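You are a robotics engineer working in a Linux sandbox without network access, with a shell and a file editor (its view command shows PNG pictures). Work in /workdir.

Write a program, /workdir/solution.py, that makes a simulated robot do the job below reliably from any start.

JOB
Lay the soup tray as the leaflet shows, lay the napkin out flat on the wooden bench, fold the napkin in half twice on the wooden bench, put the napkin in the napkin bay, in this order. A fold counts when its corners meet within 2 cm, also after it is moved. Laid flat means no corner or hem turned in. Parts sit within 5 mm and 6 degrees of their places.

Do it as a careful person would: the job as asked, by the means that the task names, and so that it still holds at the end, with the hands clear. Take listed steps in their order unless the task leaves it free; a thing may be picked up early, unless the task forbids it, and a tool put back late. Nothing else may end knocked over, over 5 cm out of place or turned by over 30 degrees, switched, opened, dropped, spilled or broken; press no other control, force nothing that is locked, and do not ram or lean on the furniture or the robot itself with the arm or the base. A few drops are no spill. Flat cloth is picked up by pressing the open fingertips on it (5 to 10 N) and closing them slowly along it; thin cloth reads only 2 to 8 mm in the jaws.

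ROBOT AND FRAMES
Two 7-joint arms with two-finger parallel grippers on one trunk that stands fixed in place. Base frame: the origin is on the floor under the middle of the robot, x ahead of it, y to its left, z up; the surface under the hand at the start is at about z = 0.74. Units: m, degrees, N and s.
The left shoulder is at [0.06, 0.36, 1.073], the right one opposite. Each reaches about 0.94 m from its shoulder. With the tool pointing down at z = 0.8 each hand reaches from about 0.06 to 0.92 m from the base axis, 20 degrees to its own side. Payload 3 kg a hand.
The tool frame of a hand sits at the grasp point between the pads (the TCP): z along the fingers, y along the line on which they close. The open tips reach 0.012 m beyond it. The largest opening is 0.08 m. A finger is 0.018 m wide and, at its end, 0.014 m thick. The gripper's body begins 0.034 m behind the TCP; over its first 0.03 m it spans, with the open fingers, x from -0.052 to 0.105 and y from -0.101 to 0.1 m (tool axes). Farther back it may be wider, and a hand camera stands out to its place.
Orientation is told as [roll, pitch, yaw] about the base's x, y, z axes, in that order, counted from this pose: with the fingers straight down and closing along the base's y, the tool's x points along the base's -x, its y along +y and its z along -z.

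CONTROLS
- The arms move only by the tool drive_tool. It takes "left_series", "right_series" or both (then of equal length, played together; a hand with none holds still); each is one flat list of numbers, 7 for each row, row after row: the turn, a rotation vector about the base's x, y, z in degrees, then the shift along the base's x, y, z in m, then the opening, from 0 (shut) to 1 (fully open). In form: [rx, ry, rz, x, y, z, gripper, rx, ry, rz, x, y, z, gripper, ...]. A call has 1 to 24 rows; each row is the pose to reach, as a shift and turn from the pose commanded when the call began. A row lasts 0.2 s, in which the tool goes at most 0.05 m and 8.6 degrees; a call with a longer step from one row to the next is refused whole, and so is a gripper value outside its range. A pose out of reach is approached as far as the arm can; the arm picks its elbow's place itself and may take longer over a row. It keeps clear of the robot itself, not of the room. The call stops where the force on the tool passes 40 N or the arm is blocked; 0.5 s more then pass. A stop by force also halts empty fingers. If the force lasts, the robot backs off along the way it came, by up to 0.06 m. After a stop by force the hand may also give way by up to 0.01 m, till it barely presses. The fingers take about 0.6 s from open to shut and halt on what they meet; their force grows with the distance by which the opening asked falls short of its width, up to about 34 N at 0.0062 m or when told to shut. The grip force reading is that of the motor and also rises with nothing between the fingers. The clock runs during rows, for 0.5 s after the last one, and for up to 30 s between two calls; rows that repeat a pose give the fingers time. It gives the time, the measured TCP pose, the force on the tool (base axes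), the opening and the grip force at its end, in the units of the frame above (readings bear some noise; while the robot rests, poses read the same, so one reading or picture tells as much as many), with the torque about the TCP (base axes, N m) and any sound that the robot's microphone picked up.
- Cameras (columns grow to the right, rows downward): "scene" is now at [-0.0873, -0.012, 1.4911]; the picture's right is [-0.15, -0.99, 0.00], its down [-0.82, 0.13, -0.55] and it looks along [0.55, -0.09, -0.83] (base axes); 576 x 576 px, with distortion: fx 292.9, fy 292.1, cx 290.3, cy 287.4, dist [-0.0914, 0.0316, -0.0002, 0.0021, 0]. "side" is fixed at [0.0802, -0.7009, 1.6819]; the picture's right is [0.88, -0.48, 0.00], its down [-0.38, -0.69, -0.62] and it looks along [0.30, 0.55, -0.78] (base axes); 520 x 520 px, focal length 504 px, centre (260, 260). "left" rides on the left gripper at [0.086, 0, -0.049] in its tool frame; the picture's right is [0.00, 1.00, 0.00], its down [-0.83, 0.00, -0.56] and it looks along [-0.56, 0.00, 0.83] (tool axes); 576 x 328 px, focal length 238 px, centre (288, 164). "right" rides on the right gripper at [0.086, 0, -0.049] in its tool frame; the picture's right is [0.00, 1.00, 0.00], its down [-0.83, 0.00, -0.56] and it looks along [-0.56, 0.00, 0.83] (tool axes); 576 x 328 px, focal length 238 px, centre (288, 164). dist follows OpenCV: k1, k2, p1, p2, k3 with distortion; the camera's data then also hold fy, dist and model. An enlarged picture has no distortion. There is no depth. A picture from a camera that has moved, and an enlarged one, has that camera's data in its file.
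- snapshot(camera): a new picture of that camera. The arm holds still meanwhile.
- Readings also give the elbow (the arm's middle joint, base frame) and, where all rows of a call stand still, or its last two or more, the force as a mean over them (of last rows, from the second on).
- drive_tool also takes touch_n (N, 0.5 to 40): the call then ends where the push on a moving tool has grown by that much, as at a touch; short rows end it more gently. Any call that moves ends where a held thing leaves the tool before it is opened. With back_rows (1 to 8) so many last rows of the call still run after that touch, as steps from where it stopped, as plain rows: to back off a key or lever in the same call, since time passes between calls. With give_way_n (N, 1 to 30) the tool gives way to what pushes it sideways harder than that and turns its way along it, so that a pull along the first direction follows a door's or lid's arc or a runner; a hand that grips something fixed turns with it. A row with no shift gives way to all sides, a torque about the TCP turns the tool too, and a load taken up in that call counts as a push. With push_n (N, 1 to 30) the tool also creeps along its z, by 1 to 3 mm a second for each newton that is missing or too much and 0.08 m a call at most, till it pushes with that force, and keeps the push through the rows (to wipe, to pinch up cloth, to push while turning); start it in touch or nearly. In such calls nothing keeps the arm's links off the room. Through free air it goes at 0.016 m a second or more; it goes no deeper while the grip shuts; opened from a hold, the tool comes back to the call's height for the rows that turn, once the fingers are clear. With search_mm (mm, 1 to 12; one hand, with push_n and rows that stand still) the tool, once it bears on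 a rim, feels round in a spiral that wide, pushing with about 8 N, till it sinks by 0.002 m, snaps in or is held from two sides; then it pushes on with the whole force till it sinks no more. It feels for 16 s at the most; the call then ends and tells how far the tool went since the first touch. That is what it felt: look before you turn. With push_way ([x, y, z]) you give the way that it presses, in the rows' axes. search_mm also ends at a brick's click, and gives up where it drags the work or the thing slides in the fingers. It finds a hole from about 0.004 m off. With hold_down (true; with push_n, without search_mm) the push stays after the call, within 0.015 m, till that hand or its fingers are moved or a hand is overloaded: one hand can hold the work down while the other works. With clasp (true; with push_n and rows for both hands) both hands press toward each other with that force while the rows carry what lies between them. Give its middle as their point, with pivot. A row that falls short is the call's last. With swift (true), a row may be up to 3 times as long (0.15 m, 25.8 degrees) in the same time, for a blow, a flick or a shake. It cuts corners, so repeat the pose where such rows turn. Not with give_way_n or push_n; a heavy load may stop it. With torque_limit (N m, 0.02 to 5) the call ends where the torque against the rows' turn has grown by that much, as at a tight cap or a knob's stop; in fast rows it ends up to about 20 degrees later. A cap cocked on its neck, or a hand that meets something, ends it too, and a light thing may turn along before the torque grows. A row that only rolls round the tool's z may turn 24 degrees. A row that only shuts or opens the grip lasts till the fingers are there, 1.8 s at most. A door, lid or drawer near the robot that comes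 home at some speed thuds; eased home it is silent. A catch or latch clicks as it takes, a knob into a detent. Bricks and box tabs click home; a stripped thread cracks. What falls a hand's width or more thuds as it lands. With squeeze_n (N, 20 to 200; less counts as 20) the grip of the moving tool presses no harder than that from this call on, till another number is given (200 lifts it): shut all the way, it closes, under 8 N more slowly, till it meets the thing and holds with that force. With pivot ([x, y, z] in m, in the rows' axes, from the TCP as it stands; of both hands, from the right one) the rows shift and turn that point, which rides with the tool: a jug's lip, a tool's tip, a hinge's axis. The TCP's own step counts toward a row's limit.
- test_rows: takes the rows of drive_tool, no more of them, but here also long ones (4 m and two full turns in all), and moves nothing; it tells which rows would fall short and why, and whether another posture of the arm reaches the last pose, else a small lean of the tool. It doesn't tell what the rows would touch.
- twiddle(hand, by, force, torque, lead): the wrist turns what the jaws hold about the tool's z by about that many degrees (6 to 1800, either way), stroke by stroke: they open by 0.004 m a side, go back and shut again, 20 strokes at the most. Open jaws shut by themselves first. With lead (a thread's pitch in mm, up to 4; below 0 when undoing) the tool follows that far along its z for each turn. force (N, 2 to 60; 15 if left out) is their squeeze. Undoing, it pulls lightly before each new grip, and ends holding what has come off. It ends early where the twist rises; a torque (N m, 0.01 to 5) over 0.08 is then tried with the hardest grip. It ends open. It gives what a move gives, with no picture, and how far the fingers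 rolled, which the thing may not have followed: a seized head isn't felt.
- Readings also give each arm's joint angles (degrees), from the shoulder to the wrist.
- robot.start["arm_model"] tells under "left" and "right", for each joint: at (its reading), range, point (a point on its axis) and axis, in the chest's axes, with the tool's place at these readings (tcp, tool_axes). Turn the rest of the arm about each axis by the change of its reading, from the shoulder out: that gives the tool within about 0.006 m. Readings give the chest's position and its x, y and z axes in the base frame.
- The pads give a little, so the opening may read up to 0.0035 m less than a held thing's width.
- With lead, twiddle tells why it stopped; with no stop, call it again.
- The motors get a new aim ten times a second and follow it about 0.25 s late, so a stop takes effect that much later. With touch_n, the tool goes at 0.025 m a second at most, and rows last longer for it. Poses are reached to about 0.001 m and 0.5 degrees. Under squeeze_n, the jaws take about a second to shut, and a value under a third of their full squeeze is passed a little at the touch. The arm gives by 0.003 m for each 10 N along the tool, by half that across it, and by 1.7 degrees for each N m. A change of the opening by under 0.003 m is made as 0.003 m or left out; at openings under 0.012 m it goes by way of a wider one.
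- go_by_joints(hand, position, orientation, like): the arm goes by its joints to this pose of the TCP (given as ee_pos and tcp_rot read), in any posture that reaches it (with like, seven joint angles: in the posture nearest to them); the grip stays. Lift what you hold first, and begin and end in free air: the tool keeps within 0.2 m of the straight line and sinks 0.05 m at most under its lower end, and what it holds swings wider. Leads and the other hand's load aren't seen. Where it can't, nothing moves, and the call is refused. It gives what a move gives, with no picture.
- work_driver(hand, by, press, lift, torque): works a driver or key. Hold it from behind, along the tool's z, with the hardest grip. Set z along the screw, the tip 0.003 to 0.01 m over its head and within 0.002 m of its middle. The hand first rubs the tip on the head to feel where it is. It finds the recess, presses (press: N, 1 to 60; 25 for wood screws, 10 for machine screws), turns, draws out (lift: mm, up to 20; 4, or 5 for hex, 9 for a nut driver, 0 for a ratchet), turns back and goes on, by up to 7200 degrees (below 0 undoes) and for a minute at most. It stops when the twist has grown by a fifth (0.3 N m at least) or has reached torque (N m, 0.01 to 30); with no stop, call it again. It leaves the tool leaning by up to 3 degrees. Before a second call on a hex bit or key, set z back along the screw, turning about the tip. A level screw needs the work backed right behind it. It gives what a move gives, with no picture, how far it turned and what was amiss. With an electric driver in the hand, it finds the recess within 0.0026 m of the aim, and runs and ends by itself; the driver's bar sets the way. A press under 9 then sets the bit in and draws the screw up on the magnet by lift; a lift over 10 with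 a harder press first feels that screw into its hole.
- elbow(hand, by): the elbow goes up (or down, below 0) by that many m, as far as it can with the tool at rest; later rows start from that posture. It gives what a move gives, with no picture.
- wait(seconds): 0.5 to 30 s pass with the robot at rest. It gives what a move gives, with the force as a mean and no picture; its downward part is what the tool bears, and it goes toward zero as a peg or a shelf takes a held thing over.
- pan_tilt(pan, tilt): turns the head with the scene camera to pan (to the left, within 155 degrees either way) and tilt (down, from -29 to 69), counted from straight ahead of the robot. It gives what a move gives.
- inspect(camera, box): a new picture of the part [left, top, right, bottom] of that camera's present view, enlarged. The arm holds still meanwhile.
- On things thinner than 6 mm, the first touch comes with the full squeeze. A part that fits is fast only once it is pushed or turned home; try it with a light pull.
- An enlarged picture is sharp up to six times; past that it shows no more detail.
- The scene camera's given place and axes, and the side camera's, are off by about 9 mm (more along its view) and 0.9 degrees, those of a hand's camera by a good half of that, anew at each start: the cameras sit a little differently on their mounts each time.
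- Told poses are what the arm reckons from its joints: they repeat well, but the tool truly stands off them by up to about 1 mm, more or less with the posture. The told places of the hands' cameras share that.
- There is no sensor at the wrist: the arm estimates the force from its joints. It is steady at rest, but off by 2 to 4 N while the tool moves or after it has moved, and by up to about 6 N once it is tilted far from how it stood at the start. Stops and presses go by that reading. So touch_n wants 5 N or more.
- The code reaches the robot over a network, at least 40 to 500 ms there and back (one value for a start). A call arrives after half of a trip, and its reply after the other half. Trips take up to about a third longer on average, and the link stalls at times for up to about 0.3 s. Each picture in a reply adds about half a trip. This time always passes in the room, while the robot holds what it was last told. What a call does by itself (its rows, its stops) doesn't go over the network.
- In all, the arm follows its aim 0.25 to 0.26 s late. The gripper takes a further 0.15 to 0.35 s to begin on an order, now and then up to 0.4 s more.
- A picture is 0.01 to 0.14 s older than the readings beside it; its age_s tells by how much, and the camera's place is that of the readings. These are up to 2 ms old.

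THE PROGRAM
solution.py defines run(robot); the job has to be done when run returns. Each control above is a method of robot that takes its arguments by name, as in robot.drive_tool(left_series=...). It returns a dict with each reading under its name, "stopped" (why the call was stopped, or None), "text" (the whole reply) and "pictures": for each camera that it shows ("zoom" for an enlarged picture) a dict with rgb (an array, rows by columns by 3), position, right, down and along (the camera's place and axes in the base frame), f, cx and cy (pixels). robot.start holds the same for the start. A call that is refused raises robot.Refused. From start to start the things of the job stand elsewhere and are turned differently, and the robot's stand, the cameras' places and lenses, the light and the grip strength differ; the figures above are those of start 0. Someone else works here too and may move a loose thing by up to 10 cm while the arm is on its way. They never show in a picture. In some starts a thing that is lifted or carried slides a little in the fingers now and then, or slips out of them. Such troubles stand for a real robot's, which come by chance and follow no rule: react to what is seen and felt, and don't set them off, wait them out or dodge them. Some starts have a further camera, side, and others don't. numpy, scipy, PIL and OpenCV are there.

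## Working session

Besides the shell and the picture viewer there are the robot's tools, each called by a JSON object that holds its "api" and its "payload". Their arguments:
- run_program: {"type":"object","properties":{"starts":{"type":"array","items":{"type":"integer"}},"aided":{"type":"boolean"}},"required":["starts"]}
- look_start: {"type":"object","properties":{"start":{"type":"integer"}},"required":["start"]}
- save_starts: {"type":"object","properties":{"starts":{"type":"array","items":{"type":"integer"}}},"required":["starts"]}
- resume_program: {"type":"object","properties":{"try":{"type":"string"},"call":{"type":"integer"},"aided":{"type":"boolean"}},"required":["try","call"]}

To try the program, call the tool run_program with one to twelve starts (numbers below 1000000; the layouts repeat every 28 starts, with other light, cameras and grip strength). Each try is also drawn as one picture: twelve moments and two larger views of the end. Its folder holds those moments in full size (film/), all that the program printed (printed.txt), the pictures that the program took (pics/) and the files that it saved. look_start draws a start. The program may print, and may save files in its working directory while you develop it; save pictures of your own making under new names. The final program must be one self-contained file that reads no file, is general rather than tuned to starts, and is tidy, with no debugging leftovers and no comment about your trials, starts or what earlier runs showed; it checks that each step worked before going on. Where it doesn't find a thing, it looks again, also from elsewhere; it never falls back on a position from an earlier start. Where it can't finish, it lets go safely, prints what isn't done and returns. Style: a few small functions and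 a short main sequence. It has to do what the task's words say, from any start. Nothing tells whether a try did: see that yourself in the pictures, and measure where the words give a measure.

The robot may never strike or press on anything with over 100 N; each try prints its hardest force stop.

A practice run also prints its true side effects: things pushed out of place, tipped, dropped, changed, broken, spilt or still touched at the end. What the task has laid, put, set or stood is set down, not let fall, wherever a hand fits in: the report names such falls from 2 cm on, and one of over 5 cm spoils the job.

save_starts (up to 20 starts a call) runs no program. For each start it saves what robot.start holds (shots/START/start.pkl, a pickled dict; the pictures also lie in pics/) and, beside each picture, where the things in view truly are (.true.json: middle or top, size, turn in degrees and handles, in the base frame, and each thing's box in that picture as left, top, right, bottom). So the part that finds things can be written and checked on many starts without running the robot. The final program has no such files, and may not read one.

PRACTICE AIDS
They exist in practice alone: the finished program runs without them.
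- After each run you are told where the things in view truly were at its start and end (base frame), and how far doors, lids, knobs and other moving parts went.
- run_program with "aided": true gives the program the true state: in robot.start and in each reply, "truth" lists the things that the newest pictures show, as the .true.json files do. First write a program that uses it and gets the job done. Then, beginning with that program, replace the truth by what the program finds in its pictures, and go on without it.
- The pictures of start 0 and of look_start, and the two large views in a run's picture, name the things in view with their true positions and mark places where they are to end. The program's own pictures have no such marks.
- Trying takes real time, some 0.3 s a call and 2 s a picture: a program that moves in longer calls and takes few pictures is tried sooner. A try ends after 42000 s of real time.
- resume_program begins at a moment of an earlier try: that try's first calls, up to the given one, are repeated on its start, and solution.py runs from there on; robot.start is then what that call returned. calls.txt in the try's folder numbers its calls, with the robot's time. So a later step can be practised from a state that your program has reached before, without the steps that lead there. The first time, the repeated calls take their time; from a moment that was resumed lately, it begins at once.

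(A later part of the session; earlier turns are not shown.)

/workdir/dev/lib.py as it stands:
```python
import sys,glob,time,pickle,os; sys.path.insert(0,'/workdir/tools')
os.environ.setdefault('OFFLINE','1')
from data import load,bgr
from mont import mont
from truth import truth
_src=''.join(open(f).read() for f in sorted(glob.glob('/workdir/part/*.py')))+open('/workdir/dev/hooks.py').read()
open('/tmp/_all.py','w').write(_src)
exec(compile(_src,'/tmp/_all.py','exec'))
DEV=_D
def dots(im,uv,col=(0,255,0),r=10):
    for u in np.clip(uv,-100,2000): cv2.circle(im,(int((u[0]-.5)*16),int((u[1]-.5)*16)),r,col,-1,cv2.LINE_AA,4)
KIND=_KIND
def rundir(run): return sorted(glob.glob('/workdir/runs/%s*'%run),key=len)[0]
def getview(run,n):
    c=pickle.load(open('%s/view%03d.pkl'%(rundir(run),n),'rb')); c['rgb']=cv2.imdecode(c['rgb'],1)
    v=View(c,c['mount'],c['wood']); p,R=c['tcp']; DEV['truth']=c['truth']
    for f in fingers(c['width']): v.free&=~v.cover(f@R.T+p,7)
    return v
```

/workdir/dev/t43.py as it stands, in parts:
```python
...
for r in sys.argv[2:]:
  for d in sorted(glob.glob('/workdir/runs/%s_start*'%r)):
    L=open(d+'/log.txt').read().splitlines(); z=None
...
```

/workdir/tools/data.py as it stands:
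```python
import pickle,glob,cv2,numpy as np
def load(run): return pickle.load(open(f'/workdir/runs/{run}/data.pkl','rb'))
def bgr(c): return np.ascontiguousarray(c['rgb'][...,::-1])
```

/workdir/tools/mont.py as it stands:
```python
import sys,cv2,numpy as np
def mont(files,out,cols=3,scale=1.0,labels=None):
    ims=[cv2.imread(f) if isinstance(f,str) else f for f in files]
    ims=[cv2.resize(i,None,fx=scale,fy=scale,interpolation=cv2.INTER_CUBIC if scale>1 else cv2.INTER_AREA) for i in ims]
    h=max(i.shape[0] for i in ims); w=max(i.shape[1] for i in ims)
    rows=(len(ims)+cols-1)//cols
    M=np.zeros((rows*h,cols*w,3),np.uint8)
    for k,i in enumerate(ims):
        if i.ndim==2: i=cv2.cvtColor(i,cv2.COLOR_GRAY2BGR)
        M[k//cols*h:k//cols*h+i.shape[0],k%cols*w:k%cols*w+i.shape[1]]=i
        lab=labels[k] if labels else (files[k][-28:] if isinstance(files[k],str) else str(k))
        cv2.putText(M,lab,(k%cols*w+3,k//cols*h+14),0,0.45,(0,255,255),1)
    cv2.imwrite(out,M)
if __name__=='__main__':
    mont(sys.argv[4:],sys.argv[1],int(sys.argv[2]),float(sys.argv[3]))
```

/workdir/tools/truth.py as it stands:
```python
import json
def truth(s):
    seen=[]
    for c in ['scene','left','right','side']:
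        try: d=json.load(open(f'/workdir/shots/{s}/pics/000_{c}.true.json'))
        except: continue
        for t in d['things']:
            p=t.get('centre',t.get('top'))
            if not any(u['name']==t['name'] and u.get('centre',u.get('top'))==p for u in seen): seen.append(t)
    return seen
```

```bash
cd /workdir; cat dev/top.py; for s in 27 46 49; do echo == $s; grep -E "^ sheet|^ends|^taut|OFF" runs/089_start$s/log.txt | sed -E 's/ whole.*NAP/ /; s/ K .*//' | cut -c1-110 | sed -n '30,52p'; done
```

```text
"""top.py size span run:view ... : top views round the true corners' middle, with the true corners marked"""
import sys,re
_a=sys.argv; sys.argv=['x']
exec(open('/workdir/dev/lib.py').read())
size,span=int(_a[1]),float(_a[2]); ims=[]
for t in _a[3:]:
    run,n=t.split(':'); n=int(n)
    pic=pickle.load(open('/workdir/runs/%s/view%03d.pkl'%(run,n),'rb')); v=getview(run,n)
    K=np.array([x for x in pic['truth'] if x['name']=='napkin'][0]['own_corners']); mid=np.array([x for x in pic['truth'] if x['name']=='napkin'][0]['centre'][:2])
    px=span/size; c=mid-span/2
    im=ground(v,np.ascontiguousarray(v.picture['rgb']),BENCH+.002,c,(size,size),px)
    im=np.ascontiguousarray(im[::-1,::-1,::-1]).astype(np.uint8)
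    for j,k in enumerate(K):
        q=size-1-((k[:2]-c)/px); cv2.circle(im,(int(q[1]),int(q[0])),3,[(0,255,255),(255,255,0),(255,0,255),(0,255,0)][j],1)
    cv2.putText(im,t.split('start')[1],(3,14),0,0.5,(0,255,255)); ims.append(im)
n=max(1,1700//size)
while len(ims)%n and len(ims)>n: ims.append(np.zeros_like(ims[0]))
cv2.imwrite('/workdir/view/a.png',np.vstack([np.hstack(ims[i:i+n]) for i in range(0,len(ims),n)]))
== 27
taut 0.126 0.01107 True
  OFF (((-2 5 0)) ((26 18 3)))
 sheet v72 share 0.930  open 0.90 top 0.755 d [291, 280, 297, 299, 429, 395]
ends ((([0.6661 0.1893] 40 -1 0.1264) 5.144))
taut 0.1264 0.007436 True
  OFF (((6 -1 0)) ((-10 -12 1)))
 sheet v73 share 0.921  open 0.90 top 0.756 d [281, 284, 299, 296, 423, 397]
ends ((([0.4501 0.3484] 50 1 0.1313) 3))
taut 0.1313 0.01335 False
  OFF (((-6 5 0)) ((11 18 0)))
 sheet v74 share 0.923  open 0.90 top 0.755 d [283, 289, 296, 296, 421, 401]
ends ((([0.6647 0.1881] 40 -1 0.1282) 5.076))
taut 0.1282 0.007709 True
  OFF (((6 -2 0)) ((-48 -14 4)))
 sheet v75 share 0.868  open 0.85 top 0.756 d [242, 291, 299, 296, 400, 397]
ends ((([0.4451 0.3425] 50 1 0.1273) 3))
taut 0.1273 0.007147 True
  OFF (((-15 13 0)) ((7 12 0)))
 sheet v76 share 0.904  open 0.88 top 0.754 d [285, 291, 277, 298, 405, 408]
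ends ((([0.6814 0.1562] 40 -1 0.136) 3.615))
taut 0.1369 0.005698 True
  OFF (((6 -1 0)) ((-35 0 6)))
 sheet v79 share 0.883  open 0.87 top 0.756 d [253, 291, 292, 297, 394, 406]
== 46
  OFF (((-6 -17 9)) ((-1 0 0)))
 sheet v67 share 0.739  open 0.73 top 0.764 d [217, 291, 231, 210, 308, 356]
ends ((([0.4426 0.4098] 60 1 0.09731) 9.947))
taut 0.09731 0.007845 True
  OFF (((-15 30 1)) ((10 9 0)))
 sheet v68 share 0.727  open 0.71 top 0.773 d [229, 287, 246, 165, 316, 327]
 sheet v69 share 0.616  open 0.60 top 0.771 d [208, 144, 214, 179, 86, 358]
ends ((([0.6039 0.3239] 100 -1 0.08875) 5.086))
taut 0.08875 0.002279 True
  OFF (((-31 47 1)) ((-1 20 0)))
 sheet v70 share 0.784  open 0.76 top 0.774 d [226, 283, 244, 210, 346, 331]
ends ((([0.659 0.2747] 60 -1 0.1273) 4.089))
taut 0.1273 0.005709 True
  OFF (((-6 10 0)) ((12 6 0)))
 sheet v71 share 0.986  open 0.97 top 0.753 d [278, 291, 276, 272, 423, 365]
ends ((([0.6649 0.2848] 60 -1 0.1378) 4.106))
taut 0.1397 0.002548 True
  OFF (((-10 -9 0)) ((11 4 0)))
 sheet v78 share 0.976  open 0.96 top 0.758 d [267, 291, 281, 275, 423, 362]
ends ((([0.6649 0.2848] 60 -1 0.1371) 4.116))
taut 0.1353 0.00428 True
  OFF (((-2 -2 0)) ((-9 5 0)))
 sheet v85 share 0.964  open 0.95 top 0.755 d [288, 291, 258, 281, 407, 382]
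== 49
 sheet v72 share 0.957  open 0.94 top 0.758 d [301, 297, 301, 289, 415, 424]
ends ((([0.419 0.423] 70 1 0.1359) 3.486))
taut 0.1358 0.00935 False
  OFF (((-20 3 0)) ((10 8 0)))
 sheet v79 share 0.964  open 0.94 top 0.754 d [302, 299, 273, 296, 402, 425]
ends ((([0.701 0.3204] 70 -1 0.1372) 6.821))
taut 0.1377 0.0008075 True
  OFF (((13 -1 0)) ((11 7 0)))
 sheet v86 share 0.956  open 0.94 top 0.756 d [299, 300, 301, 288, 417, 423]
ends ((([0.419 0.423] 70 1 0.139) 3.465))
taut 0.1377 0.00689 True
  OFF (((-9 -10 0)) ((11 10 0)))
 sheet v93 share 0.986  open 0.97 top 0.753 d [301, 289, 276, 299, 397, 426]
ends ((([0.701 0.3204] 70 -1 0.1376) 6.816))
taut 0.1378 0.0003421 True
  OFF (((14 2 1)) ((13 6 0)))
 sheet v100 share 0.968  open 0.95 top 0.756 d [301, 300, 298, 294, 419, 425]
ends ((([0.419 0.423] 70 1 0.1397) 3.462))
taut 0.1388 0.005678 True
  OFF (((7 4 0)) ((10 9 0)))
 sheet v107 share 1.007  open 0.99 top 0.747 d [302, 303, 301, 302, 429, 425]
 sheet v112 share 0.521  open 0.49 top 0.755 d [7, 302, 3, 302, 304, 300]
 sheet v113 share 0.500  open 0.49 top 0.755 d [7, 300, 11, 303, 300, 302]
```

```bash
cd /workdir; for s in 27 46 49 25; do grep -E "^ sheet" runs/089_start$s/log.txt | awk '{printf "%s:%s ", $2,$4}' | cut -c1-700; echo; done; python dev/top.py 340 0.46 089_start27:{72,73,74,75,76} 089_start46:{71,78,85,92} 089_start49:{72,79,86,93,100,107}
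```

```text
v63:0.340 v64:0.398 v65:0.446 v66:0.731 v67:0.594 v68:0.402 v69:0.490 v70:0.885 v71:0.887 v72:0.930 v73:0.921 v74:0.923 v75:0.868 v76:0.904 v79:0.883 v82:0.936 v85:0.898 v88:0.895 v91:0.896 v94:0.932 v97:0.905 v100:0.895 v103:0.894 v106:0.921 v109:0.897 v112:0.923 v113:0.927 v114:0.365 v115:0.368 v116:0.381 v117:0.365 

v59:0.376 v60:0.401 v61:0.485 v62:0.643 v63:0.858 v64:0.944 v65:0.834 v66:0.666 v67:0.739 v68:0.727 v69:0.616 v70:0.784 v71:0.986 v78:0.976 v85:0.964 v90:0.965 v97:0.955 v102:0.946 v105:0.957 v110:0.950 v113:0.956 v120:0.885 v123:0.945 v124:0.420 v125:0.429 v126:0.370 v127:0.483 v128:0.684 v129:0.290 v130:0.295 v131:0.253 v132:0.465 v133:0.350 v134:0.364 

v51:0.278 v52:0.474 v53:0.756 v54:0.781 v55:0.701 v58:0.970 v65:0.967 v72:0.957 v79:0.964 v86:0.956 v93:0.986 v100:0.968 v107:1.007 v112:0.521 v113:0.500 v114:0.261 v116:0.250 v119:0.234 v122:0.005 v123:0.003 v124:0.000 v125:0.228 v126:0.238 v127:0.451 v128:0.860 v129:0.849 v132:1.003 v137:0.523 v138:0.498 v139:0.262 v141:0.264 v144:0.253 v145:0.240 v147:0.257 v149:0.263 v151:0.000 v152:0.003 v153:0.000 v154:0.253 v155:0.506 v156:0.741 v157:0.882 

v64:0.315 v65:0.415 v66:0.421 v67:0.426 v68:0.441 v69:0.317 v70:0.326 v71:0.428 v72:0.455 v73:0.661 v74:0.675 v75:0.699 v76:0.723 v77:0.703 v78:0.701 v79:0.769 v82:1.007 v89:1.009 v96:1.006 v103:1.007 v110:1.006 v117:1.013 v124:1.007 v131:1.009 v138:1.009 v145:1.008 v152:1.014 v157:0.986 v162:0.496 v163:0.727 v164:0.977 v169:0.969 v170:0.968 v175:0.861 
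```

View /workdir/view/a.png

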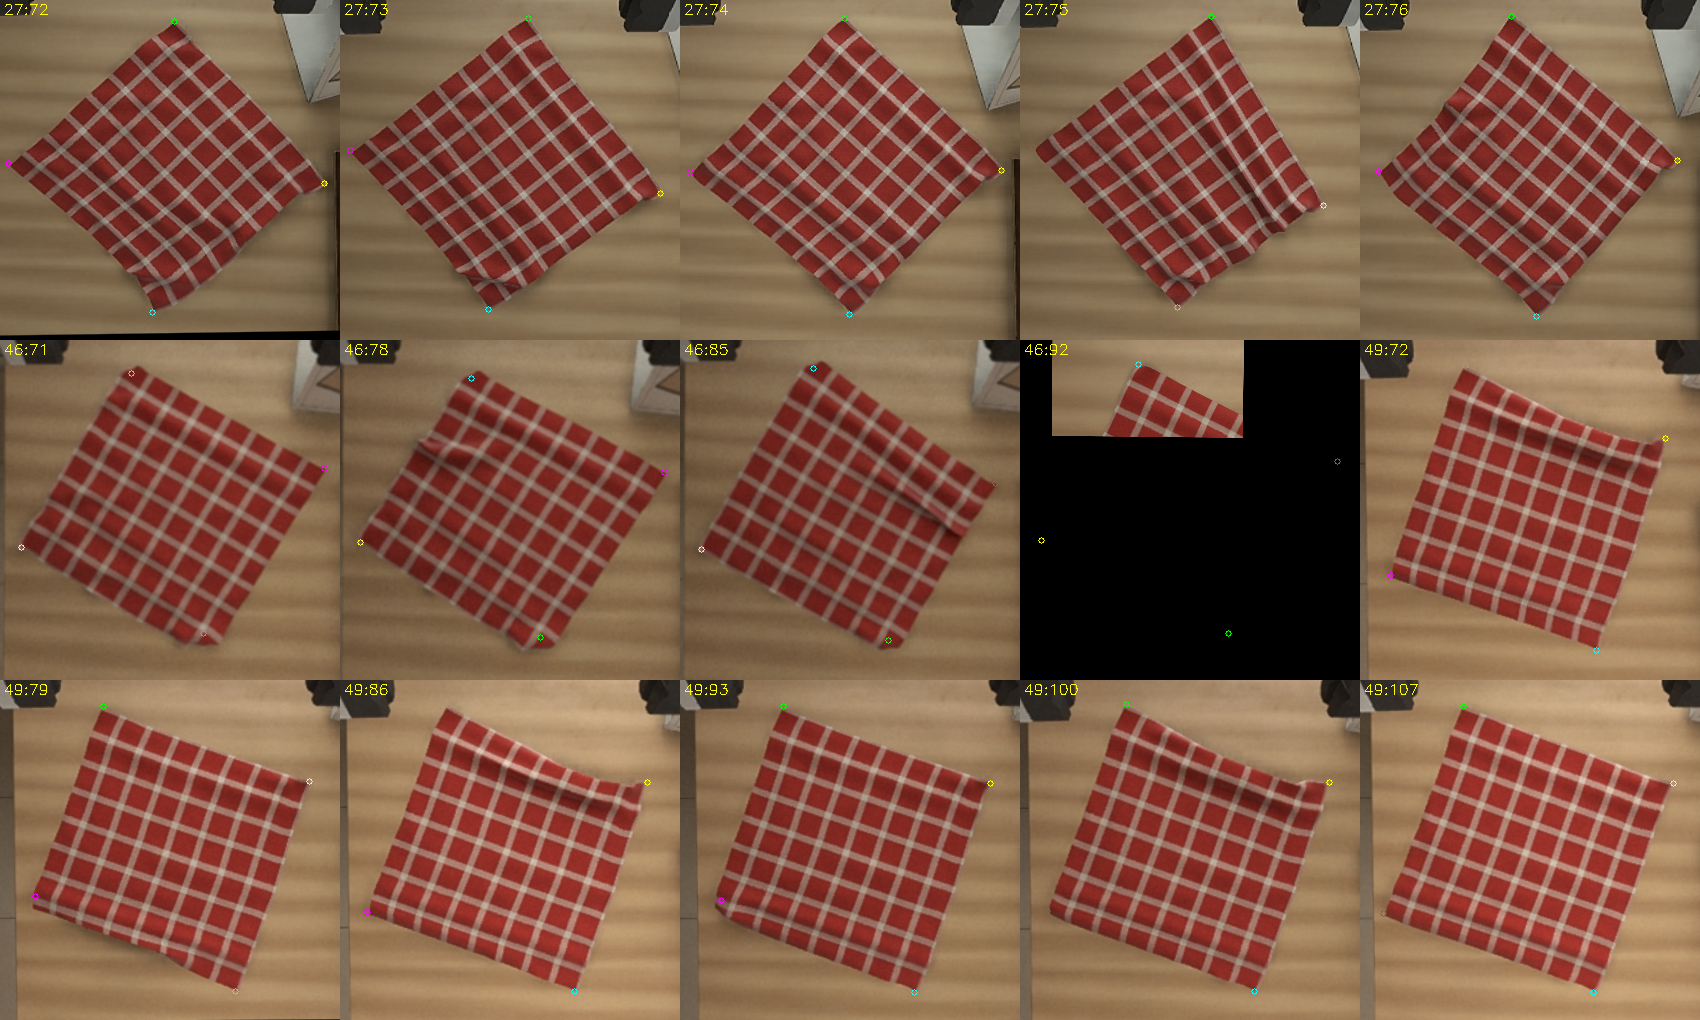

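```bash
cd /workdir
grep -E "^(flat\?|EARS|ends)" runs/089_start25/log.txt | sed -n '14,22p' | cut -c1-200; for s in 26 49 34; do grep -E "^(bay|STAGE [23]|  over bay|  in bay|  face|  open)" runs/089_start$s/log.txt | sed -E 's/NAP open//' | grep -A7 "STAGE 2" | cut -c1-210; done; grep -h "^bay" runs/083*/log.txt | paste -sd' '; diff <(sed -n '/^def plan_bay/,/^def settle/p' part_083/85_folding.py) <(sed -n '/^def plan_bay/,/^def settle/p' part/85_folding.py); grep -n KNOB part_083/*.py | cut -c1-200
```

```text
ends ((([0.635 0.335] 90 -1 0.111) 4.658))
ends ((([0.635 0.3225] 90 -1 0.09791) 4.136))
ends ((([0.6952 0.3214] 80 -1 0.1374) 7.236))
EARS v86 ((1.1 3) (0.4 0) (3.3 2) (11 26))
flat? 1.007 [0.3015 0.3036 0.2991 0.2997] [0.0035 0.0049 0.0031 0.016] 0.9676 0.06297 0.003623
ends ((([0.6952 0.3214] 80 -1 0.138) 7.228))
EARS v93 ((1.2 5) (0.9 2) (3.3 3) (10.6 26))
flat? 1.009 [0.3018 0.3032 0.2992 0.2998] [0.0019 0.0036 0.0042 0.0148] 0.962 0.1379 0.003444
ends ((([0.6952 0.3214] 80 -1 0.1385) 7.221))
STAGE 2 t=791  0.26 top 0.764 d [5, 3, 6, 8, 6, 8] K [[622, 315, 745], [624, 314, 741], [626, 312, 742], [623, 307, 744]]
  face (0.0044 0.0799)  0.24 top 0.771 d [45, 11, 13, 32, 39, 23] K [[627, 618, 768], [613, 609, 726], [620, 617, 730], [620, 627, 738]]
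bay (547.1 637.1 40) 0
  over bay (0.0037 0.0799)  0.09 top 1.044 d [43, 8, 46, 12, 39, 49] K [[435, -35, 1028], [475, -25, 1040], [473, -33, 1038], [427, -30, 1035]]
  in bay (0.0037 0.0799)  0.21 top 0.817 d [44, 6, 48, 11, 41, 49] K [[302, -52, 802], [342, -43, 817], [341, -49, 815], [294, -47, 807]]
  open (0.0459 0.0799)  0.23 top 0.801 d [104, 76, 49, 4, 50, 105] K [[278, -42, 769], [380, -36, 750], [319, -64, 786], [277, -46, 768]]
STAGE 3 t=857  0.24 top 0.789 d [94, 74, 44, 12, 48, 99] K [[251, -61, 749], [344, -50, 751], [282, -72, 784], [247, -67, 758]]
STAGE 3 t=874  0.23 top 0.785 d [141, 91, 13, 54, 58, 94] K [[258, -59, 778], [395, -38, 750], [311, -73, 758], [310, -72, 771]]
--
STAGE 2 t=1350  0.26 top 0.759 d [10, 9, 11, 13, 8, 13] K [[620, 304, 744], [627, 311, 743], [618, 311, 741], [618, 314, 752]]
  face (0.0095 0.0799)  0.27 top 0.762 d [10, 9, 23, 22, 10, 20] K [[629, 624, 741], [619, 623, 743], [623, 616, 740], [624, 622, 762]]
bay (547 637 40) 0
  over bay (0.0031 0.0799)  0.11 top 1.037 d [13, 8, 30, 23, 17, 25] K [[439, -40, 1032], [448, -30, 1033], [454, -33, 1029], [427, -25, 1020]]
  in bay (0.0031 0.0799)  0.19 top 0.831 d [12, 8, 25, 20, 16, 22] K [[307, -55, 808], [315, -46, 808], [321, -49, 804], [298, -43, 795]]
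  open (0.0462 0.0799)  0.22 top 0.792 d [12, 19, 30, 16, 26, 16] K [[299, -57, 785], [306, -49, 779], [315, -58, 765], [291, -45, 777]]
STAGE 3 t=1409  0.25 top 0.782 d [12, 18, 29, 9, 23, 12] K [[284, -60, 747], [292, -51, 748], [307, -61, 749], [280, -52, 747]]
  opened (0.0779 0.0775)  0.43 top 0.773 d [205, 153, 275, 236, 64, 318] K [[617, 408, 741], [670, 210, 742], [662, 363, 740], [387, 354, 741]]
STAGE 2 t=1144  0.26 top 0.755 d [6, 5, 7, 4, 10, 3] K [[624, 310, 741], [618, 311, 741], [616, 315, 744], [620, 309, 742]]
  face (0.0032 0.08)  0.25 top 0.759 d [7, 12, 10, 3, 13, 7] K [[627, 620, 740], [627, 613, 740], [623, 614, 751], [625, 619, 742]]
bay (190.5 280.5 26) 1.75
  over bay (0.0032 0.08)  0.10 top 1.042 d [8, 20, 11, 7, 18, 10] K [[598, -164, 1037], [602, -163, 1030], [584, -155, 1031], [592, -163, 1033]]
  in bay (0.0032 0.08)  0.20 top 0.810 d [7, 17, 11, 5, 16, 9] K [[461, -188, 803], [465, -187, 797], [450, -178, 797], [457, -186, 800]]
  open (0.0461 0.08)  0.22 top 0.795 d [12, 19, 8, 3, 10, 14] K [[432, -187, 764], [442, -186, 757], [430, -179, 770], [430, -185, 765]]
STAGE 3 t=1210  0.23 top 0.782 d [14, 28, 11, 6, 16, 19] K [[429, -186, 748], [442, -190, 749], [421, -172, 748], [425, -182, 748]]
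  opened (0.0774 0.0774)  0.82 top 0.767 d [304, 265, 198, 264, 341, 380] K [[391, 568, 741], [344, 268, 741], [607, 304, 742], [646, 498, 740]]
--
STAGE 2 t=1625  0.26 top 0.763 d [4, 24, 21, 5, 22, 10] K [[623, 311, 741], [621, 307, 741], [624, 319, 762], [625, 316, 741]]
  face (0.0032 0.08)  0.26 top 0.765 d [4, 14, 15, 4, 16, 7] K [[631, 609, 750], [633, 612, 752], [628, 612, 765], [627, 609, 750]]
bay (190.5 280.5 26) 1.75
  over bay (0.0032 0.08)  0.08 top 1.039 d [4, 22, 25, 8, 21, 9] K [[590, -158, 1033], [590, -161, 1031], [572, -148, 1032], [596, -155, 1029]]
  in bay (0.0032 0.08)  0.19 top 0.807 d [6, 29, 33, 8, 31, 13] K [[455, -183, 799], [450, -185, 797], [434, -161, 791], [461, -179, 795]]
  open (0.0461 0.08)  0.21 top 0.794 d [5, 26, 31, 8, 28, 13] K [[433, -181, 765], [428, -181, 764], [420, -157, 758], [440, -178, 768]]
STAGE 3 t=1693  0.24 top 0.786 d [2, 35, 35, 7, 36, 9] K [[408, -194, 770], [406, -194, 770], [399, -161, 759], [414, -191, 768]]
STAGE 3 t=1717  0.24 top 0.776 d [14, 28, 58, 29, 38, 41] K [[422, -187, 758], [412, -181, 766], [405, -154, 765], [450, -187, 751]]
STAGE 2 t=1043  0.26 top 0.755 d [17, 15, 7, 10, 5, 10] K [[613, 303, 741], [624, 316, 741], [618, 302, 743], [623, 306, 741]]
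  face (0.0035 0.08)  0.26 top 0.760 d [15, 16, 6, 13, 13, 11] K [[631, 604, 743], [619, 613, 745], [631, 610, 755], [627, 613, 752]]
bay (444.1 354.1 40) 0
  over bay (0.0032 0.08)  0.11 top 1.037 d [12, 23, 6, 22, 25, 18] K [[471, -86, 1013], [464, -84, 1022], [477, -99, 1034], [474, -94, 1033]]
  in bay (0.0032 0.08)  0.22 top 0.812 d [14, 30, 6, 24, 27, 24] K [[484, 53, 786], [474, 59, 794], [491, 40, 809], [488, 45, 808]]
  open (0.0462 0.08)  0.23 top 0.794 d [12, 15, 6, 4, 5, 10] K [[482, 66, 753], [473, 71, 760], [486, 64, 756], [482, 68, 756]]
STAGE 3 t=1113  0.23 top 0.786 d [15, 19, 7, 2, 5, 13] K [[482, 68, 747], [469, 75, 747], [485, 65, 750], [481, 70, 748]]
  opened (0.0771 0.0779)  0.44 top 0.773 d [125, 145, 137, 133, 212, 166] K [[532, 483, 743], [465, 378, 742], [565, 274, 758], [630, 393, 740]]
bay (432.9 342.9 40) 0 bay (433 343 40) 0 bay (451.6 361.6 40) 0 bay (274 184 33) 1.67 bay (449.3 359.3 40) 0 bay (449.3 359.3 40) 0 bay (270.8 180.8 40) 0 bay (270.9 180.9 40) 0 bay (270.9 180.9 40) 0 bay (190 280 26) 1.75 bay (196.5 286.5 26) 1.75 bay (453 363 40) 0 bay (453 363 40) 0 bay (453 363 40) 0 bay (444.3 354.3 40) 0
25c25
<     start = take_by_faces(bench, corners, side, KNOB["aside"])
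---
>     start = take_by_faces(bench, corners, side, 0.058)
part_083/85_folding.py:7:KNOB = dict(aside=0.045)  # DEV
part_083/85_folding.py:151:    start = take_by_faces(bench, corners, side, KNOB["aside"])
```

```bash
cd /workdir; grep -n -i "dish" runs/089_start24/log.txt | cut -c1-170 | head -40
```

```text
70:   upright dish 1.002 3.386 0.7832 -0.002104 [-0.0005 0.0001 0.0002]
71:   upright dish 0.9895 1.55 0.7453 -0.005692 [0.0002 -0.0002 -0.0006]
72:   upright dish 0.4893 25.43 0.7597 -0.4013 [0.0001 0.0024 0.0057]
73:  candidate dish [0.6375 -0.5326 0.757] tilt 0.0 m 0.78 c 0.74  true err [1.5 0.4 -0] tilt 0
74:  candidate dish [0.5812 -0.6795 0.7627] tilt 25.4 m 0.76 c 0.67  true err [1.2 0.5 0.7] tilt 23
75:  candidate dish [0.4457 -0.6912 0.757] tilt 0.0 m 0.74 c 0.71  true err [1.7 -0.2 -0] tilt 0
76:  candidate dish [0.7775 -0.6975 0.7703] tilt 63.9 m 0.40 c 0.28  true err [197.5 -17.5 8.3] tilt 23
77:  candidate dish [0.5768 -0.2513 0.7645] tilt 49.7 m 0.22 c 0.14  true err [-59.2 281.7 7.5] tilt 0
86:  again dish [0.5814 -0.6796 0.7627] tilt 25.4 m 0.69 c 0.72 (moved [0.2 -0.1 0]) true err [1.4 0.4 0.7] tilt 23
87:  again dish [0.4458 -0.6918 0.757] tilt 0.0 m 0.76 c 0.76 (moved [0.1 -0.5 0]) true err [1.8 -0.8 -0] tilt 0
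115:  again dish [0.446 -0.6912 0.757] tilt 0.0 m 0.79 c 0.74 (moved [0.3 0 -0]) true err [2 -0.2 -0] tilt 0
142:  again dish [0.4457 -0.6902 0.757] tilt 0.0 m 0.85 c 0.72 (moved [0 1 0]) true err [1.7 0.8 -0] tilt 0
160:  again dish [0.4457 -0.6902 0.757] tilt 0.0 m 0.81 c 0.72 (moved [-0 1 0]) true err [1.7 0.8 -0] tilt 0
197:  again dish [0.6375 -0.5324 0.757] tilt 0.0 m 0.78 c 0.77 (moved [0 0.2 0]) true err [1.5 0.6 -0] tilt 0
198:  again dish [0.4456 -0.6912 0.757] tilt 0.0 m 0.82 c 0.75 (moved [-0.1 0.1 0]) true err [1.6 -0.2 -0] tilt 0
225:  again dish [0.6371 -0.533 0.757] tilt 0.0 m 0.72 c 0.77 (moved [-0.4 -0.4 0]) true err [1.1 0 -0] tilt 0
226:  again dish [0.5806 -0.6802 0.7627] tilt 25.4 m 0.64 c 0.72 (moved [-0.6 -0.7 0]) true err [0.6 -0.2 0.7] tilt 23
227:plan dish 0.01069 ([0.6375 -0.5326 0.773] (30 28.36 [0.0001 0.0001 0]) 0.069 [0.5224 -0.0032 0.763] 0.0001146 (84 82.65 [-0 0 0]))
230:  again dish [0.6367 -0.5326 0.757] tilt 0.0 m 0.65 c 0.82 (moved [-0.8 -0 0]) true err [0.7 0.4 -0] tilt 0
231:plan dish 0.01081 ([0.6367 -0.5326 0.773] (30 28.33 [0.0001 0.0001 0]) 0.069 [0.5224 -0.0032 0.763] 0.0001146 (84 82.65 [-0 0 0]))
237:gripped dish 0.0507 21.3
243:set down dish -0.0004152 [0.0007 0.0002 -0.0004]
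248:  again dish [0.5234 -0.004 0.763] tilt 0.0 m 0.64 c 0.58 (moved [1 -0.8 -0]) true err [1.4 -0 -0] tilt 0
253:  again dish [0.5806 -0.6801 0.7627] tilt 25.4 m 0.83 c 0.77 (moved [-0.6 -0.6 0]) true err [0.6 -0.1 0.7] tilt 23
254:  again dish [0.4448 -0.6916 0.757] tilt 0.0 m 0.77 c 0.77 (moved [-0.9 -0.3 0]) true err [0.8 -0.6 -0] tilt 0
255:plan dish 1.121 ([0.5812 -0.6843 0.7776] (95.67 12.45 [0.0267 -0.0244 0]) 0.069 [0.5335 -0.0774 0.763] 0.0001146 (84 82.17 [-0.4166 0.0438 0]))
258:  again dish [0.5807 -0.6796 0.7627] tilt 25.4 m 0.64 c 0.83 (moved [-0.4 -0.1 0]) true err [0.7 0.4 0.7] tilt 23
265:   upright dish 0.6465 21.39 0.7994 -0.3635 [-0.0015 0.0021 0.0057]
266:  measured dish [0.5802 -0.6802 0.7632] tilt 21.4 m 0.80 c 0.76 (moved [-0.9 -0.7 0.5]) true err [0.2 -0.2 1.2] tilt 23
271:  again dish [0.5807 -0.6804 0.7632] tilt 21.4 m 0.90 c 0.77 (moved [0.4 -0.2 0]) true err [0.7 -0.4 1.2] tilt 23
272:  again dish [0.4449 -0.6912 0.757] tilt 0.0 m 0.77 c 0.78 (moved [-0.8 0 0]) true err [0.9 -0.2 -0] tilt 0
273:plan dish 0.7485 ([0.5803 -0.685 0.7783] (95.83 10.36 [0.1649 -0.0115 0]) 0.069 [0.5335 -0.0774 0.763] 0.0001146 (78 78.92 [-0.2049 0.0435 0]))
276:  again dish [0.5811 -0.6804 0.7632] tilt 21.4 m 0.65 c 0.83 (moved [0.9 -0.2 0]) true err [1.1 -0.4 1.2] tilt 23
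277:plan dish 0.7484 ([0.5812 -0.6853 0.7783] (95.83 10.39 [0.1649 -0.0115 0]) 0.069 [0.5335 -0.0774 0.763] 0.0001146 (78 78.92 [-0.2049 0.0435 0]))
283:gripped dish 0.0507 20.6
291:   upright dish 0.7057 29.31 0.2327 -0.06504 [-0.001 -0 0.0073]
292:  candidate dish [0.3514 -0.3083 0.7644] tilt 50.1 m 0.78 c 0.43  true err [-24.6 176.7 741.4] tilt 66
293:  candidate dish [0.8386 -0.8998 0.7623] tilt 61.3 m 0.49 c 0.31  true err [394.6 -208.8 5.3] tilt 0
294:  candidate dish [0.5864 -0.3076 0.7643] tilt 29.3 m 0.23 c 0.13  true err [210.4 177.4 741.3] tilt 66
302:   upright dish 0.9135 13.32 0.1508 -0.01088 [-0.0014 -0.006 0.002]
```

```bash
cd /workdir; sed -n 277,290p runs/089_start24/log.txt | cut -c1-330; cat part/60_laying.py
```

```text
plan dish 0.7484 ([0.5812 -0.6853 0.7783] (95.83 10.39 [0.1649 -0.0115 0]) 0.069 [0.5335 -0.0774 0.763] 0.0001146 (78 78.92 [-0.2049 0.0435 0]))
  go t=281.7 r=287   (r [0.5798 -0.6842 0.8229] [-1.6 -9.4 95.9] err 1.3 [1 -1 1.8] 0.069 0)
  go t=283.4 r=288  {'touch_n': 8} (r [0.5807 -0.6864 0.7976] [-1.6 -9.3 95.8] err 1.3 [0.7 -1.9 2.6] 0.069 0.1)
  go t=284.9 r=289  {'touch_n': 7} (r [0.5813 -0.6846 0.7782] [-1.6 -9.3 95.9] err 0.7 [-0.1 -2.2 2.1] 0.069 0)
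  go t=286.2 r=290   (r [0.5813 -0.6847 0.7782] [-1.6 -9.3 95.9] err 0.1 [-0.2 -2 2] 0.0549 0)
  go t=288.5 r=292   (r [0.5813 -0.6847 0.7783] [-1.6 -9.3 95.9] err 0.1 [0.7 -2.2 1.3] 0.0507 20.6)
gripped dish 0.0507 20.6
  go t=290.3 r=294 stopped in row 6 (right hand): the held thing left the tool; the commanded pose is now the measured one  (r [0.5738 -0.5941 0.8729] [-0.6 -6.2 93.5] err 521 [-0.4 -2.9 0.8] 0.0057 0)
  go t=292.3 r=295   (r [0.5774 -0.7377 1.059] [0.1 8.8 90.1] err 0.4 [0.1 -1 0.2] 0.0801 0)
  view 49 right [-45.7 14.3 12.4 103.3 -12.2 58.5 -117.9]
  go t=296.3 r=299   (r [0.6111 -0.6315 1.072] [-1.5 32.1 -0.9] err 0.6 [-0.8 -2.3 0.2] 0.0801 0.2)
  view 50 right [-23.3 33.7 2.5 68.5 -13.9 107.5 -21]
  go t=299.5 r=302   (r [0.5436 -0.5427 1.059] [0 9.1 -70] err 0.6 [0.1 -3.4 0.4] 0.0801 0)
  view 51 right [-21.6 -1.1 -1.3 120.6 7.2 66.9 43.9]


# ---------------------------------------------------------------- laying the tray

# The width of what the pads hold of each piece, and where they may hold it: how high above the foot, how far off the axis.
WIDTHS = {"coaster": 0.058, "stand": 0.007, "bowl": 0.007, "lid": 0.026, "dish": 0.051, "shaker": 0.034, "tumbler": 0.055}
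HOLDS = {"coaster": [(0.0135, 0), (0.016, 0)], "stand": [(0.021, 0.0415), (0.021, -0.0415)], "bowl": [(0.053, 0.048), (0.053, -0.048)],
         "lid": [(0.036, 0)], "dish": [(0.028, 0)], "shaker": [(0.030, 0), (0.020, 0)], "tumbler": [(0.055, 0), (0.040, 0)]}
BOWL_WALL_SLOPE = 5
# The leaflet's steps: the piece, the ring that it goes in or over, and the height of its foot above the tray's floor.
LAYING = [("coaster", "coaster", 0), ("stand", "stand", 0), ("bowl", "stand", 0.0045), ("lid", "stand", 0.0605),
          ("dish", "dish 1", 0), ("dish", "dish 2", 0), ("dish", "dish 3", 0), ("shaker", "shaker", 0), ("tumbler", "coaster", 0.010)]


def place_of(bench, step):
    """The piece as it is to stand: over its ring, drawn a little towards what it stands on."""
    kind, ring, height = step
    middle = on_tray(bench.tray, RINGS[ring])
    below = [p.middle[:2] for p in bench.pieces if p.kind != kind and p.lowest() < FLOOR + height and distance(p.middle, middle) < 0.005]
    return Piece(kind, at(np.mean([middle] + below[-1:], axis=0), FLOOR + height + SHAPES[kind].height / 2))


def is_in_place(piece, place):
    return piece.kind == place.kind and np.linalg.norm(piece.middle - place.middle) < 0.004 and piece.tilt() < 4.5


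def grip_pose(piece, hold, lean, spin):
    """The tool's pose with its pads on the piece, turned by spin round its axis and by lean round the closing line."""
    height, offset = hold
    level = piece.axes @ tool(spin)
    rotation = level @ turn([1, 0, 0], np.sign(offset) * BOWL_WALL_SLOPE * (piece.kind == "bowl")) @ turn([0, 1, 0], lean)
    return piece.level(height) + offset * level[:, 1] - 0.005 * rotation[:, 2], rotation


def best_spin(relief, piece, hold, lean, play):
    """The cost, pose and opening of the best way round to hold the piece like this."""
    best = (np.inf, None, None)
    for spin in range(0, 360, 6):
        position, rotation = grip_pose(piece, hold, lean, spin)
        slope, steep = abs(angle(rotation[:, 1], UP) - 90), angle(rotation[:, 2], -UP)
        if slope < 20 and steep < 52:
            effort = max(strain("right", position + height * UP, rotation) for height in (0, 0.02))
            for gap in play:
                opening = min(WIDTHS[piece.kind] + gap, FULLY_OPEN)
                cost = relief.crowding(hand_points(opening) @ rotation.T + position) + (play[0] - gap) / 0.008
                cost += 2 * effort ** 2 + 20 * (effort > 1) + slope / 8 + (steep / 30) ** 2
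                cost += abs(np.subtract(*yaw_and_lean("right", position, rotation)[:2])) / 300
                best = min(best, (cost, (position, rotation), opening), key=lambda option: option[0])
    return best


def plan_move(bench, piece, places, leans):
    """The cheapest way to take the piece to one of these (cost, place): cost, grip, opening, place and last pose."""
    relief, holds, best = bench.relief(without=piece), HOLDS[piece.kind], (40,)
    grips = [(*best_spin(relief, piece, hold, lean, (0.018, 0.010)), hold, lean) for hold in holds for lean in leans]
    for cost, grip, opening, hold, lean in sorted(grips, key=lambda option: option[0]):
        cost += hold[0] != holds[0][0]
        for extra, place in places:
            if cost + extra < best[0]:
                more, pose, _ = best_spin(relief, place, hold, lean, (0.009,))
                best = min(best, (cost + extra + more, grip, opening, place, pose), key=lambda plan: plan[0])
    return best


def spare_places(bench, piece):
    """Free places, each with its cost, where the piece can be stood up, stood up all but a little, or laid down anew."""
    relief, places = bench.relief(without=piece), []
    for spot in [*bench.vacated, at(on_tray(bench.tray, BAY), FLOOR)]:
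        axes = [(0, UP)] + [(tip / 6, turn(at(towards(a), 0), tip) @ UP) for tip in (8, 16) for a in range(0, 360, 45)]
        axes += [(13, turn(UP, a) @ piece.axis) for a in range(0, 360, 45) if distance(piece.middle, spot) > 0.05]
        for cost, axis in axes:
            place = Piece(piece.kind, spot, axis)
            place = Piece(piece.kind, spot + (spot[2] - place.lowest()) * UP, axis)
            if relief.rise(place.skin() + 0.005 * UP)[2] < 0:
                places.append((cost, place))
    return sorted(places, key=lambda option: option[0])


def choose_move(bench, piece, place):
    plan = plan_move(bench, piece, [(0, place)], range(-36, 37, 6) if piece.tilt() > 30 else (0, -12, 12, -24, 24))
    if plan[0] > 12:
        plan = min(plan, plan_move(bench, piece, spare_places(bench, piece), range(-132, 133, 12)), key=lambda plan: plan[0])
    note("plan", piece.kind, plan[0], plan[1:] and (plan[1][0], yaw_and_lean("right", *plan[1]), plan[2], plan[3].middle, plan[3].tilt(), yaw_and_lean("right", *plan[4])))  # DEV
    if plan[0] > 24:
        raise Unfinished(f"there is no room to take hold of the {piece.kind}")
    return plan[1:]


def close_view(bench, piece, rotation):
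    """Look at the piece from close by, with the hand turned as for the grip."""
    yaw = yaw_and_lean("right", piece.middle, rotation)[0]
    span = 0.13 + piece.shape.radius
    poses = [viewpoint(piece.middle, span, yaw, slant) for slant in (25, 15, 35, 5, 45)]
    relief = bench.relief()
    pose = min(poses, key=lambda pose: max(stretch("right", *pose), 0.75) + relief.crowding(hand_points(FULLY_OPEN) @ pose[1].T + pose[0]))
    lift = max(0, relief.rise(hand_points(FULLY_OPEN) @ pose[1].T + pose[0])[-1] + 0.016)
    bench.travel("right", pose[0] + lift * UP, pose[1], FULLY_OPEN)
    return bench.arms.look("right")


def descend(arms, hand, position, rotation, beyond=0.0):
    """Go gently down to this pose, or till something is touched. Returns how far above it the tool stopped."""
    arms.go({hand: (position - beyond * UP, rotation)}, step=0.002 if beyond else 0.005, touch_n=7)
    return arms.pose(hand)[0][2] - position[2]


def has_hold(arms, kind):
    return abs(arms.width("right") - WIDTHS[kind] + 0.001) < min(0.006, 0.6 * WIDTHS[kind]) and arms.state["right_grip_force"] > 5


def let_go(arms, opening):
    """Open the fingers and draw them up clear of the piece."""
    position, rotation = arms.pose("right")
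    arms.go({"right": (position, rotation, opening)}, rows=2, hold=2)
    arms.go({"right": (position + 0.025 * unit(UP - (UP @ rotation[:, 1]) * rotation[:, 1]), rotation)}, step=0.015)


def pick(bench, piece, grip, opening):
    """Take hold of the piece, and tell whether that worked."""
    arms, (position, rotation) = bench.arms, grip
    way_in = unit(UP - (UP @ rotation[:, 1]) * rotation[:, 1])
    depth = (piece.skin() @ way_in).max() - position @ way_in + 0.02
    bench.travel("right", *eased("right", position + (depth + 0.015) * way_in, rotation), opening)
    arms.go({"right": (position + 0.02 * way_in, rotation, opening)}, step=0.02, touch_n=8)
    if not arms.is_at("right", position + 0.02 * way_in, rotation) or descend(arms, "right", position, rotation) > 0.005:
        let_go(arms, opening)
        return False
    held = piece.within(position + rotation @ ((arms.pose("right")[0] - position) @ rotation * [1, 0, 1]), rotation)
    arms.go({"right": (None, None, WIDTHS[piece.kind] + 0.004)})
    arms.shut(["right"])
    note("gripped", piece.kind, arms.width("right"), arms.state["right_grip_force"])  # DEV
    if not has_hold(arms, piece.kind):
        let_go(arms, opening)
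        return False
    bench.pieces.remove(piece)
    bench.held = held
    if piece.kind == "lid" and piece.tilt() < 1 and not bench.is_on_tray(piece.middle):
        bench.vacated.append(piece.level(0))
    return True


def pose_for(held, place, rotation):
    """The tool's pose, turned about like this, that has the held piece in this place."""
    rotation = swing(rotation @ held.axis, place.axis) @ rotation
    return place.middle - rotation @ held.middle, rotation


def put(bench, place, rotation):
    """Carry the held piece to its place, by the tray as seen on arrival, and set it down.

    Returns the piece as it should stand now, or None if it was lost, and whether it went all the way down.
    """
    arms, held, goes_on_tray = bench.arms, bench.held, bench.is_on_tray(place.middle)
    for _ in range(3):
        position, rotation = pose_for(held, place, rotation)
        bench.travel("right", *eased("right", position + 0.06 * UP, rotation))
        before = bench.tray
        if goes_on_tray and has_hold(arms, held.kind):
            bench.follow_tray("right", bench.look("right"))
            place = moved_with(place, before, bench.tray)
        if not has_hold(arms, held.kind):
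            bench.held = None
            return None, False
        if distance(before, bench.tray) < 0.01:
            break
    position, rotation = pose_for(held, place, rotation)
    arms.go({"right": (position + 0.025 * UP, rotation)}, step=0.02, hold=1, touch_n=8)
    short = descend(arms, "right", position, rotation, 0.004) if has_hold(arms, held.kind) else np.inf
    note("set down", held.kind, short, arms.pose("right")[0] - position)  # DEV
    bench.held, lost = None, not has_hold(arms, held.kind)
    let_go(arms, min(WIDTHS[held.kind] + 0.009, FULLY_OPEN))
    if 1 < place.tilt() < 30:
        return Piece(place.kind, at(place.level(0), place.lowest() + place.shape.height / 2)), False
    return place, abs(short) < 0.0025 and place.tilt() < 1 and not lost


def move_piece(bench, piece, place):
    """One try at taking the piece to its place. Afterwards the bench knows where it is."""
    grip, *_ = choose_move(bench, piece, place)
    piece = bench.refresh(piece, close_view(bench, piece, grip[1]))
    if not piece:
        return
    grip, opening, target, (_, rotation) = choose_move(bench, piece, place)
    if not pick(bench, piece, grip, opening):
        return bench.measure(piece)
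    placed, seated = put(bench, target, rotation)
    if not placed:
        return bench.find_pieces((bench.arms.pose("right")[0] + piece.middle) / 2)
    bench.pieces.append(placed)
    seen = seated and bench.seen_again(placed, close_view(bench, placed, rotation))
    if seen and distance(seen.middle, placed.middle) < 0.003:
        bench.pieces[-1] = seen
    else:
        bench.measure(placed)


def lay_piece(bench, step):
    """One step of the leaflet, tried till the piece is seen in its place."""
    def nearest():
        earlier = [place_of(bench, other) for other in LAYING[:LAYING.index(step)] if other[0] == step[0]]
        loose = [p for p in bench.pieces if p.kind == step[0] and all(distance(p.middle, q.middle) > 0.015 for q in earlier)]
        return min(loose, key=lambda piece: distance(piece.middle, place_of(bench, step).middle))

    for tries in itertools.count():
        if is_in_place(nearest(), place_of(bench, step)):
            return
        if tries == 10:
            raise Unfinished(f"the {step[0]} could not be put in its place")
        bench.check_pieces(bench.view("right", nearest().middle, 0.33, 20, 5), [p for p in bench.pieces if not bench.is_on_tray(p.middle)])
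        move_piece(bench, nearest(), place_of(bench, step))


def check_tray(bench):
    """Look over the laid tray, and lay again what no longer stands in its place."""
    view = bench.view("right", bench.tray, 0.36, heading(at(bench.tray, 0) - SHOULDER["right"]), 10)
    bench.follow_tray("right", view)
    for piece in [piece for piece in bench.pieces if piece.kind in ("lid", "dish", "shaker", "tumbler")]:
        seen = bench.seen_again(piece, view)
        if piece in bench.pieces and not (seen and distance(seen.middle, piece.middle) < 0.004):
            bench.measure(piece)
    for step in LAYING:
        lay_piece(bench, step)


def lay_tray(bench):
    for step in LAYING:
        lay_piece(bench, step)
    check_tray(bench)
```

```bash
cd /workdir; cat > dev/t44.py <<'E'
exec(open('/workdir/dev/lib.py').read())
import re,glob,pickle
ims=[]
for r in sys.argv[1:]:
  for d in sorted(glob.glob('/workdir/runs/%s_start*'%r)):
    n=0
    for l in open(d+'/log.txt').read().splitlines():
        m=re.match(r'EARS v(\d+) (.*)',l)
        if not m: continue
        g=re.findall(r'\((\S+) (\d+)\)',m[2][1:-1])
        for k,(b,t) in enumerate(g):
            if int(t)>15 and n<4:
                v=int(m[1])-3+k; p=pickle.load(open(d+'/view%03d.pkl'%v,'rb')); im=cv2.imdecode(p['rgb'],1)[...,::-1].copy()
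                T=[x for x in p['truth'] if x['name']=='napkin']
                if not T: continue
                K=np.array(T[0]['own_corners']); q=K-p['position']
                uv=np.c_[p['cx']+p['f']*(q@p['right'])/(q@p['along']),p['cy']+p['f']*(q@p['down'])/(q@p['along'])]
                j=np.linalg.norm(uv-np.array(im.shape[1::-1])/2,axis=1).argmin()
                cv2.circle(im,tuple(int(x) for x in uv[j]),8,(0,255,255),2)
                im=cv2.resize(im,(240,240)); cv2.putText(im,'%s:%d k%d z%.0f b%s'%(d.split('start')[-1],v,j,1000*(K[j,2]-.74),b),(4,16),0,.5,(255,255,255),2); ims.append(im); n+=1
ims=ims[:35]
while len(ims)%7: ims.append(np.zeros_like(ims[0]))
cv2.imwrite('/workdir/view/a.png',np.vstack([np.hstack(ims[i:i+7]) for i in range(0,len(ims),7)]))
E
python dev/t44.py 089
```

```text
(no output)
```

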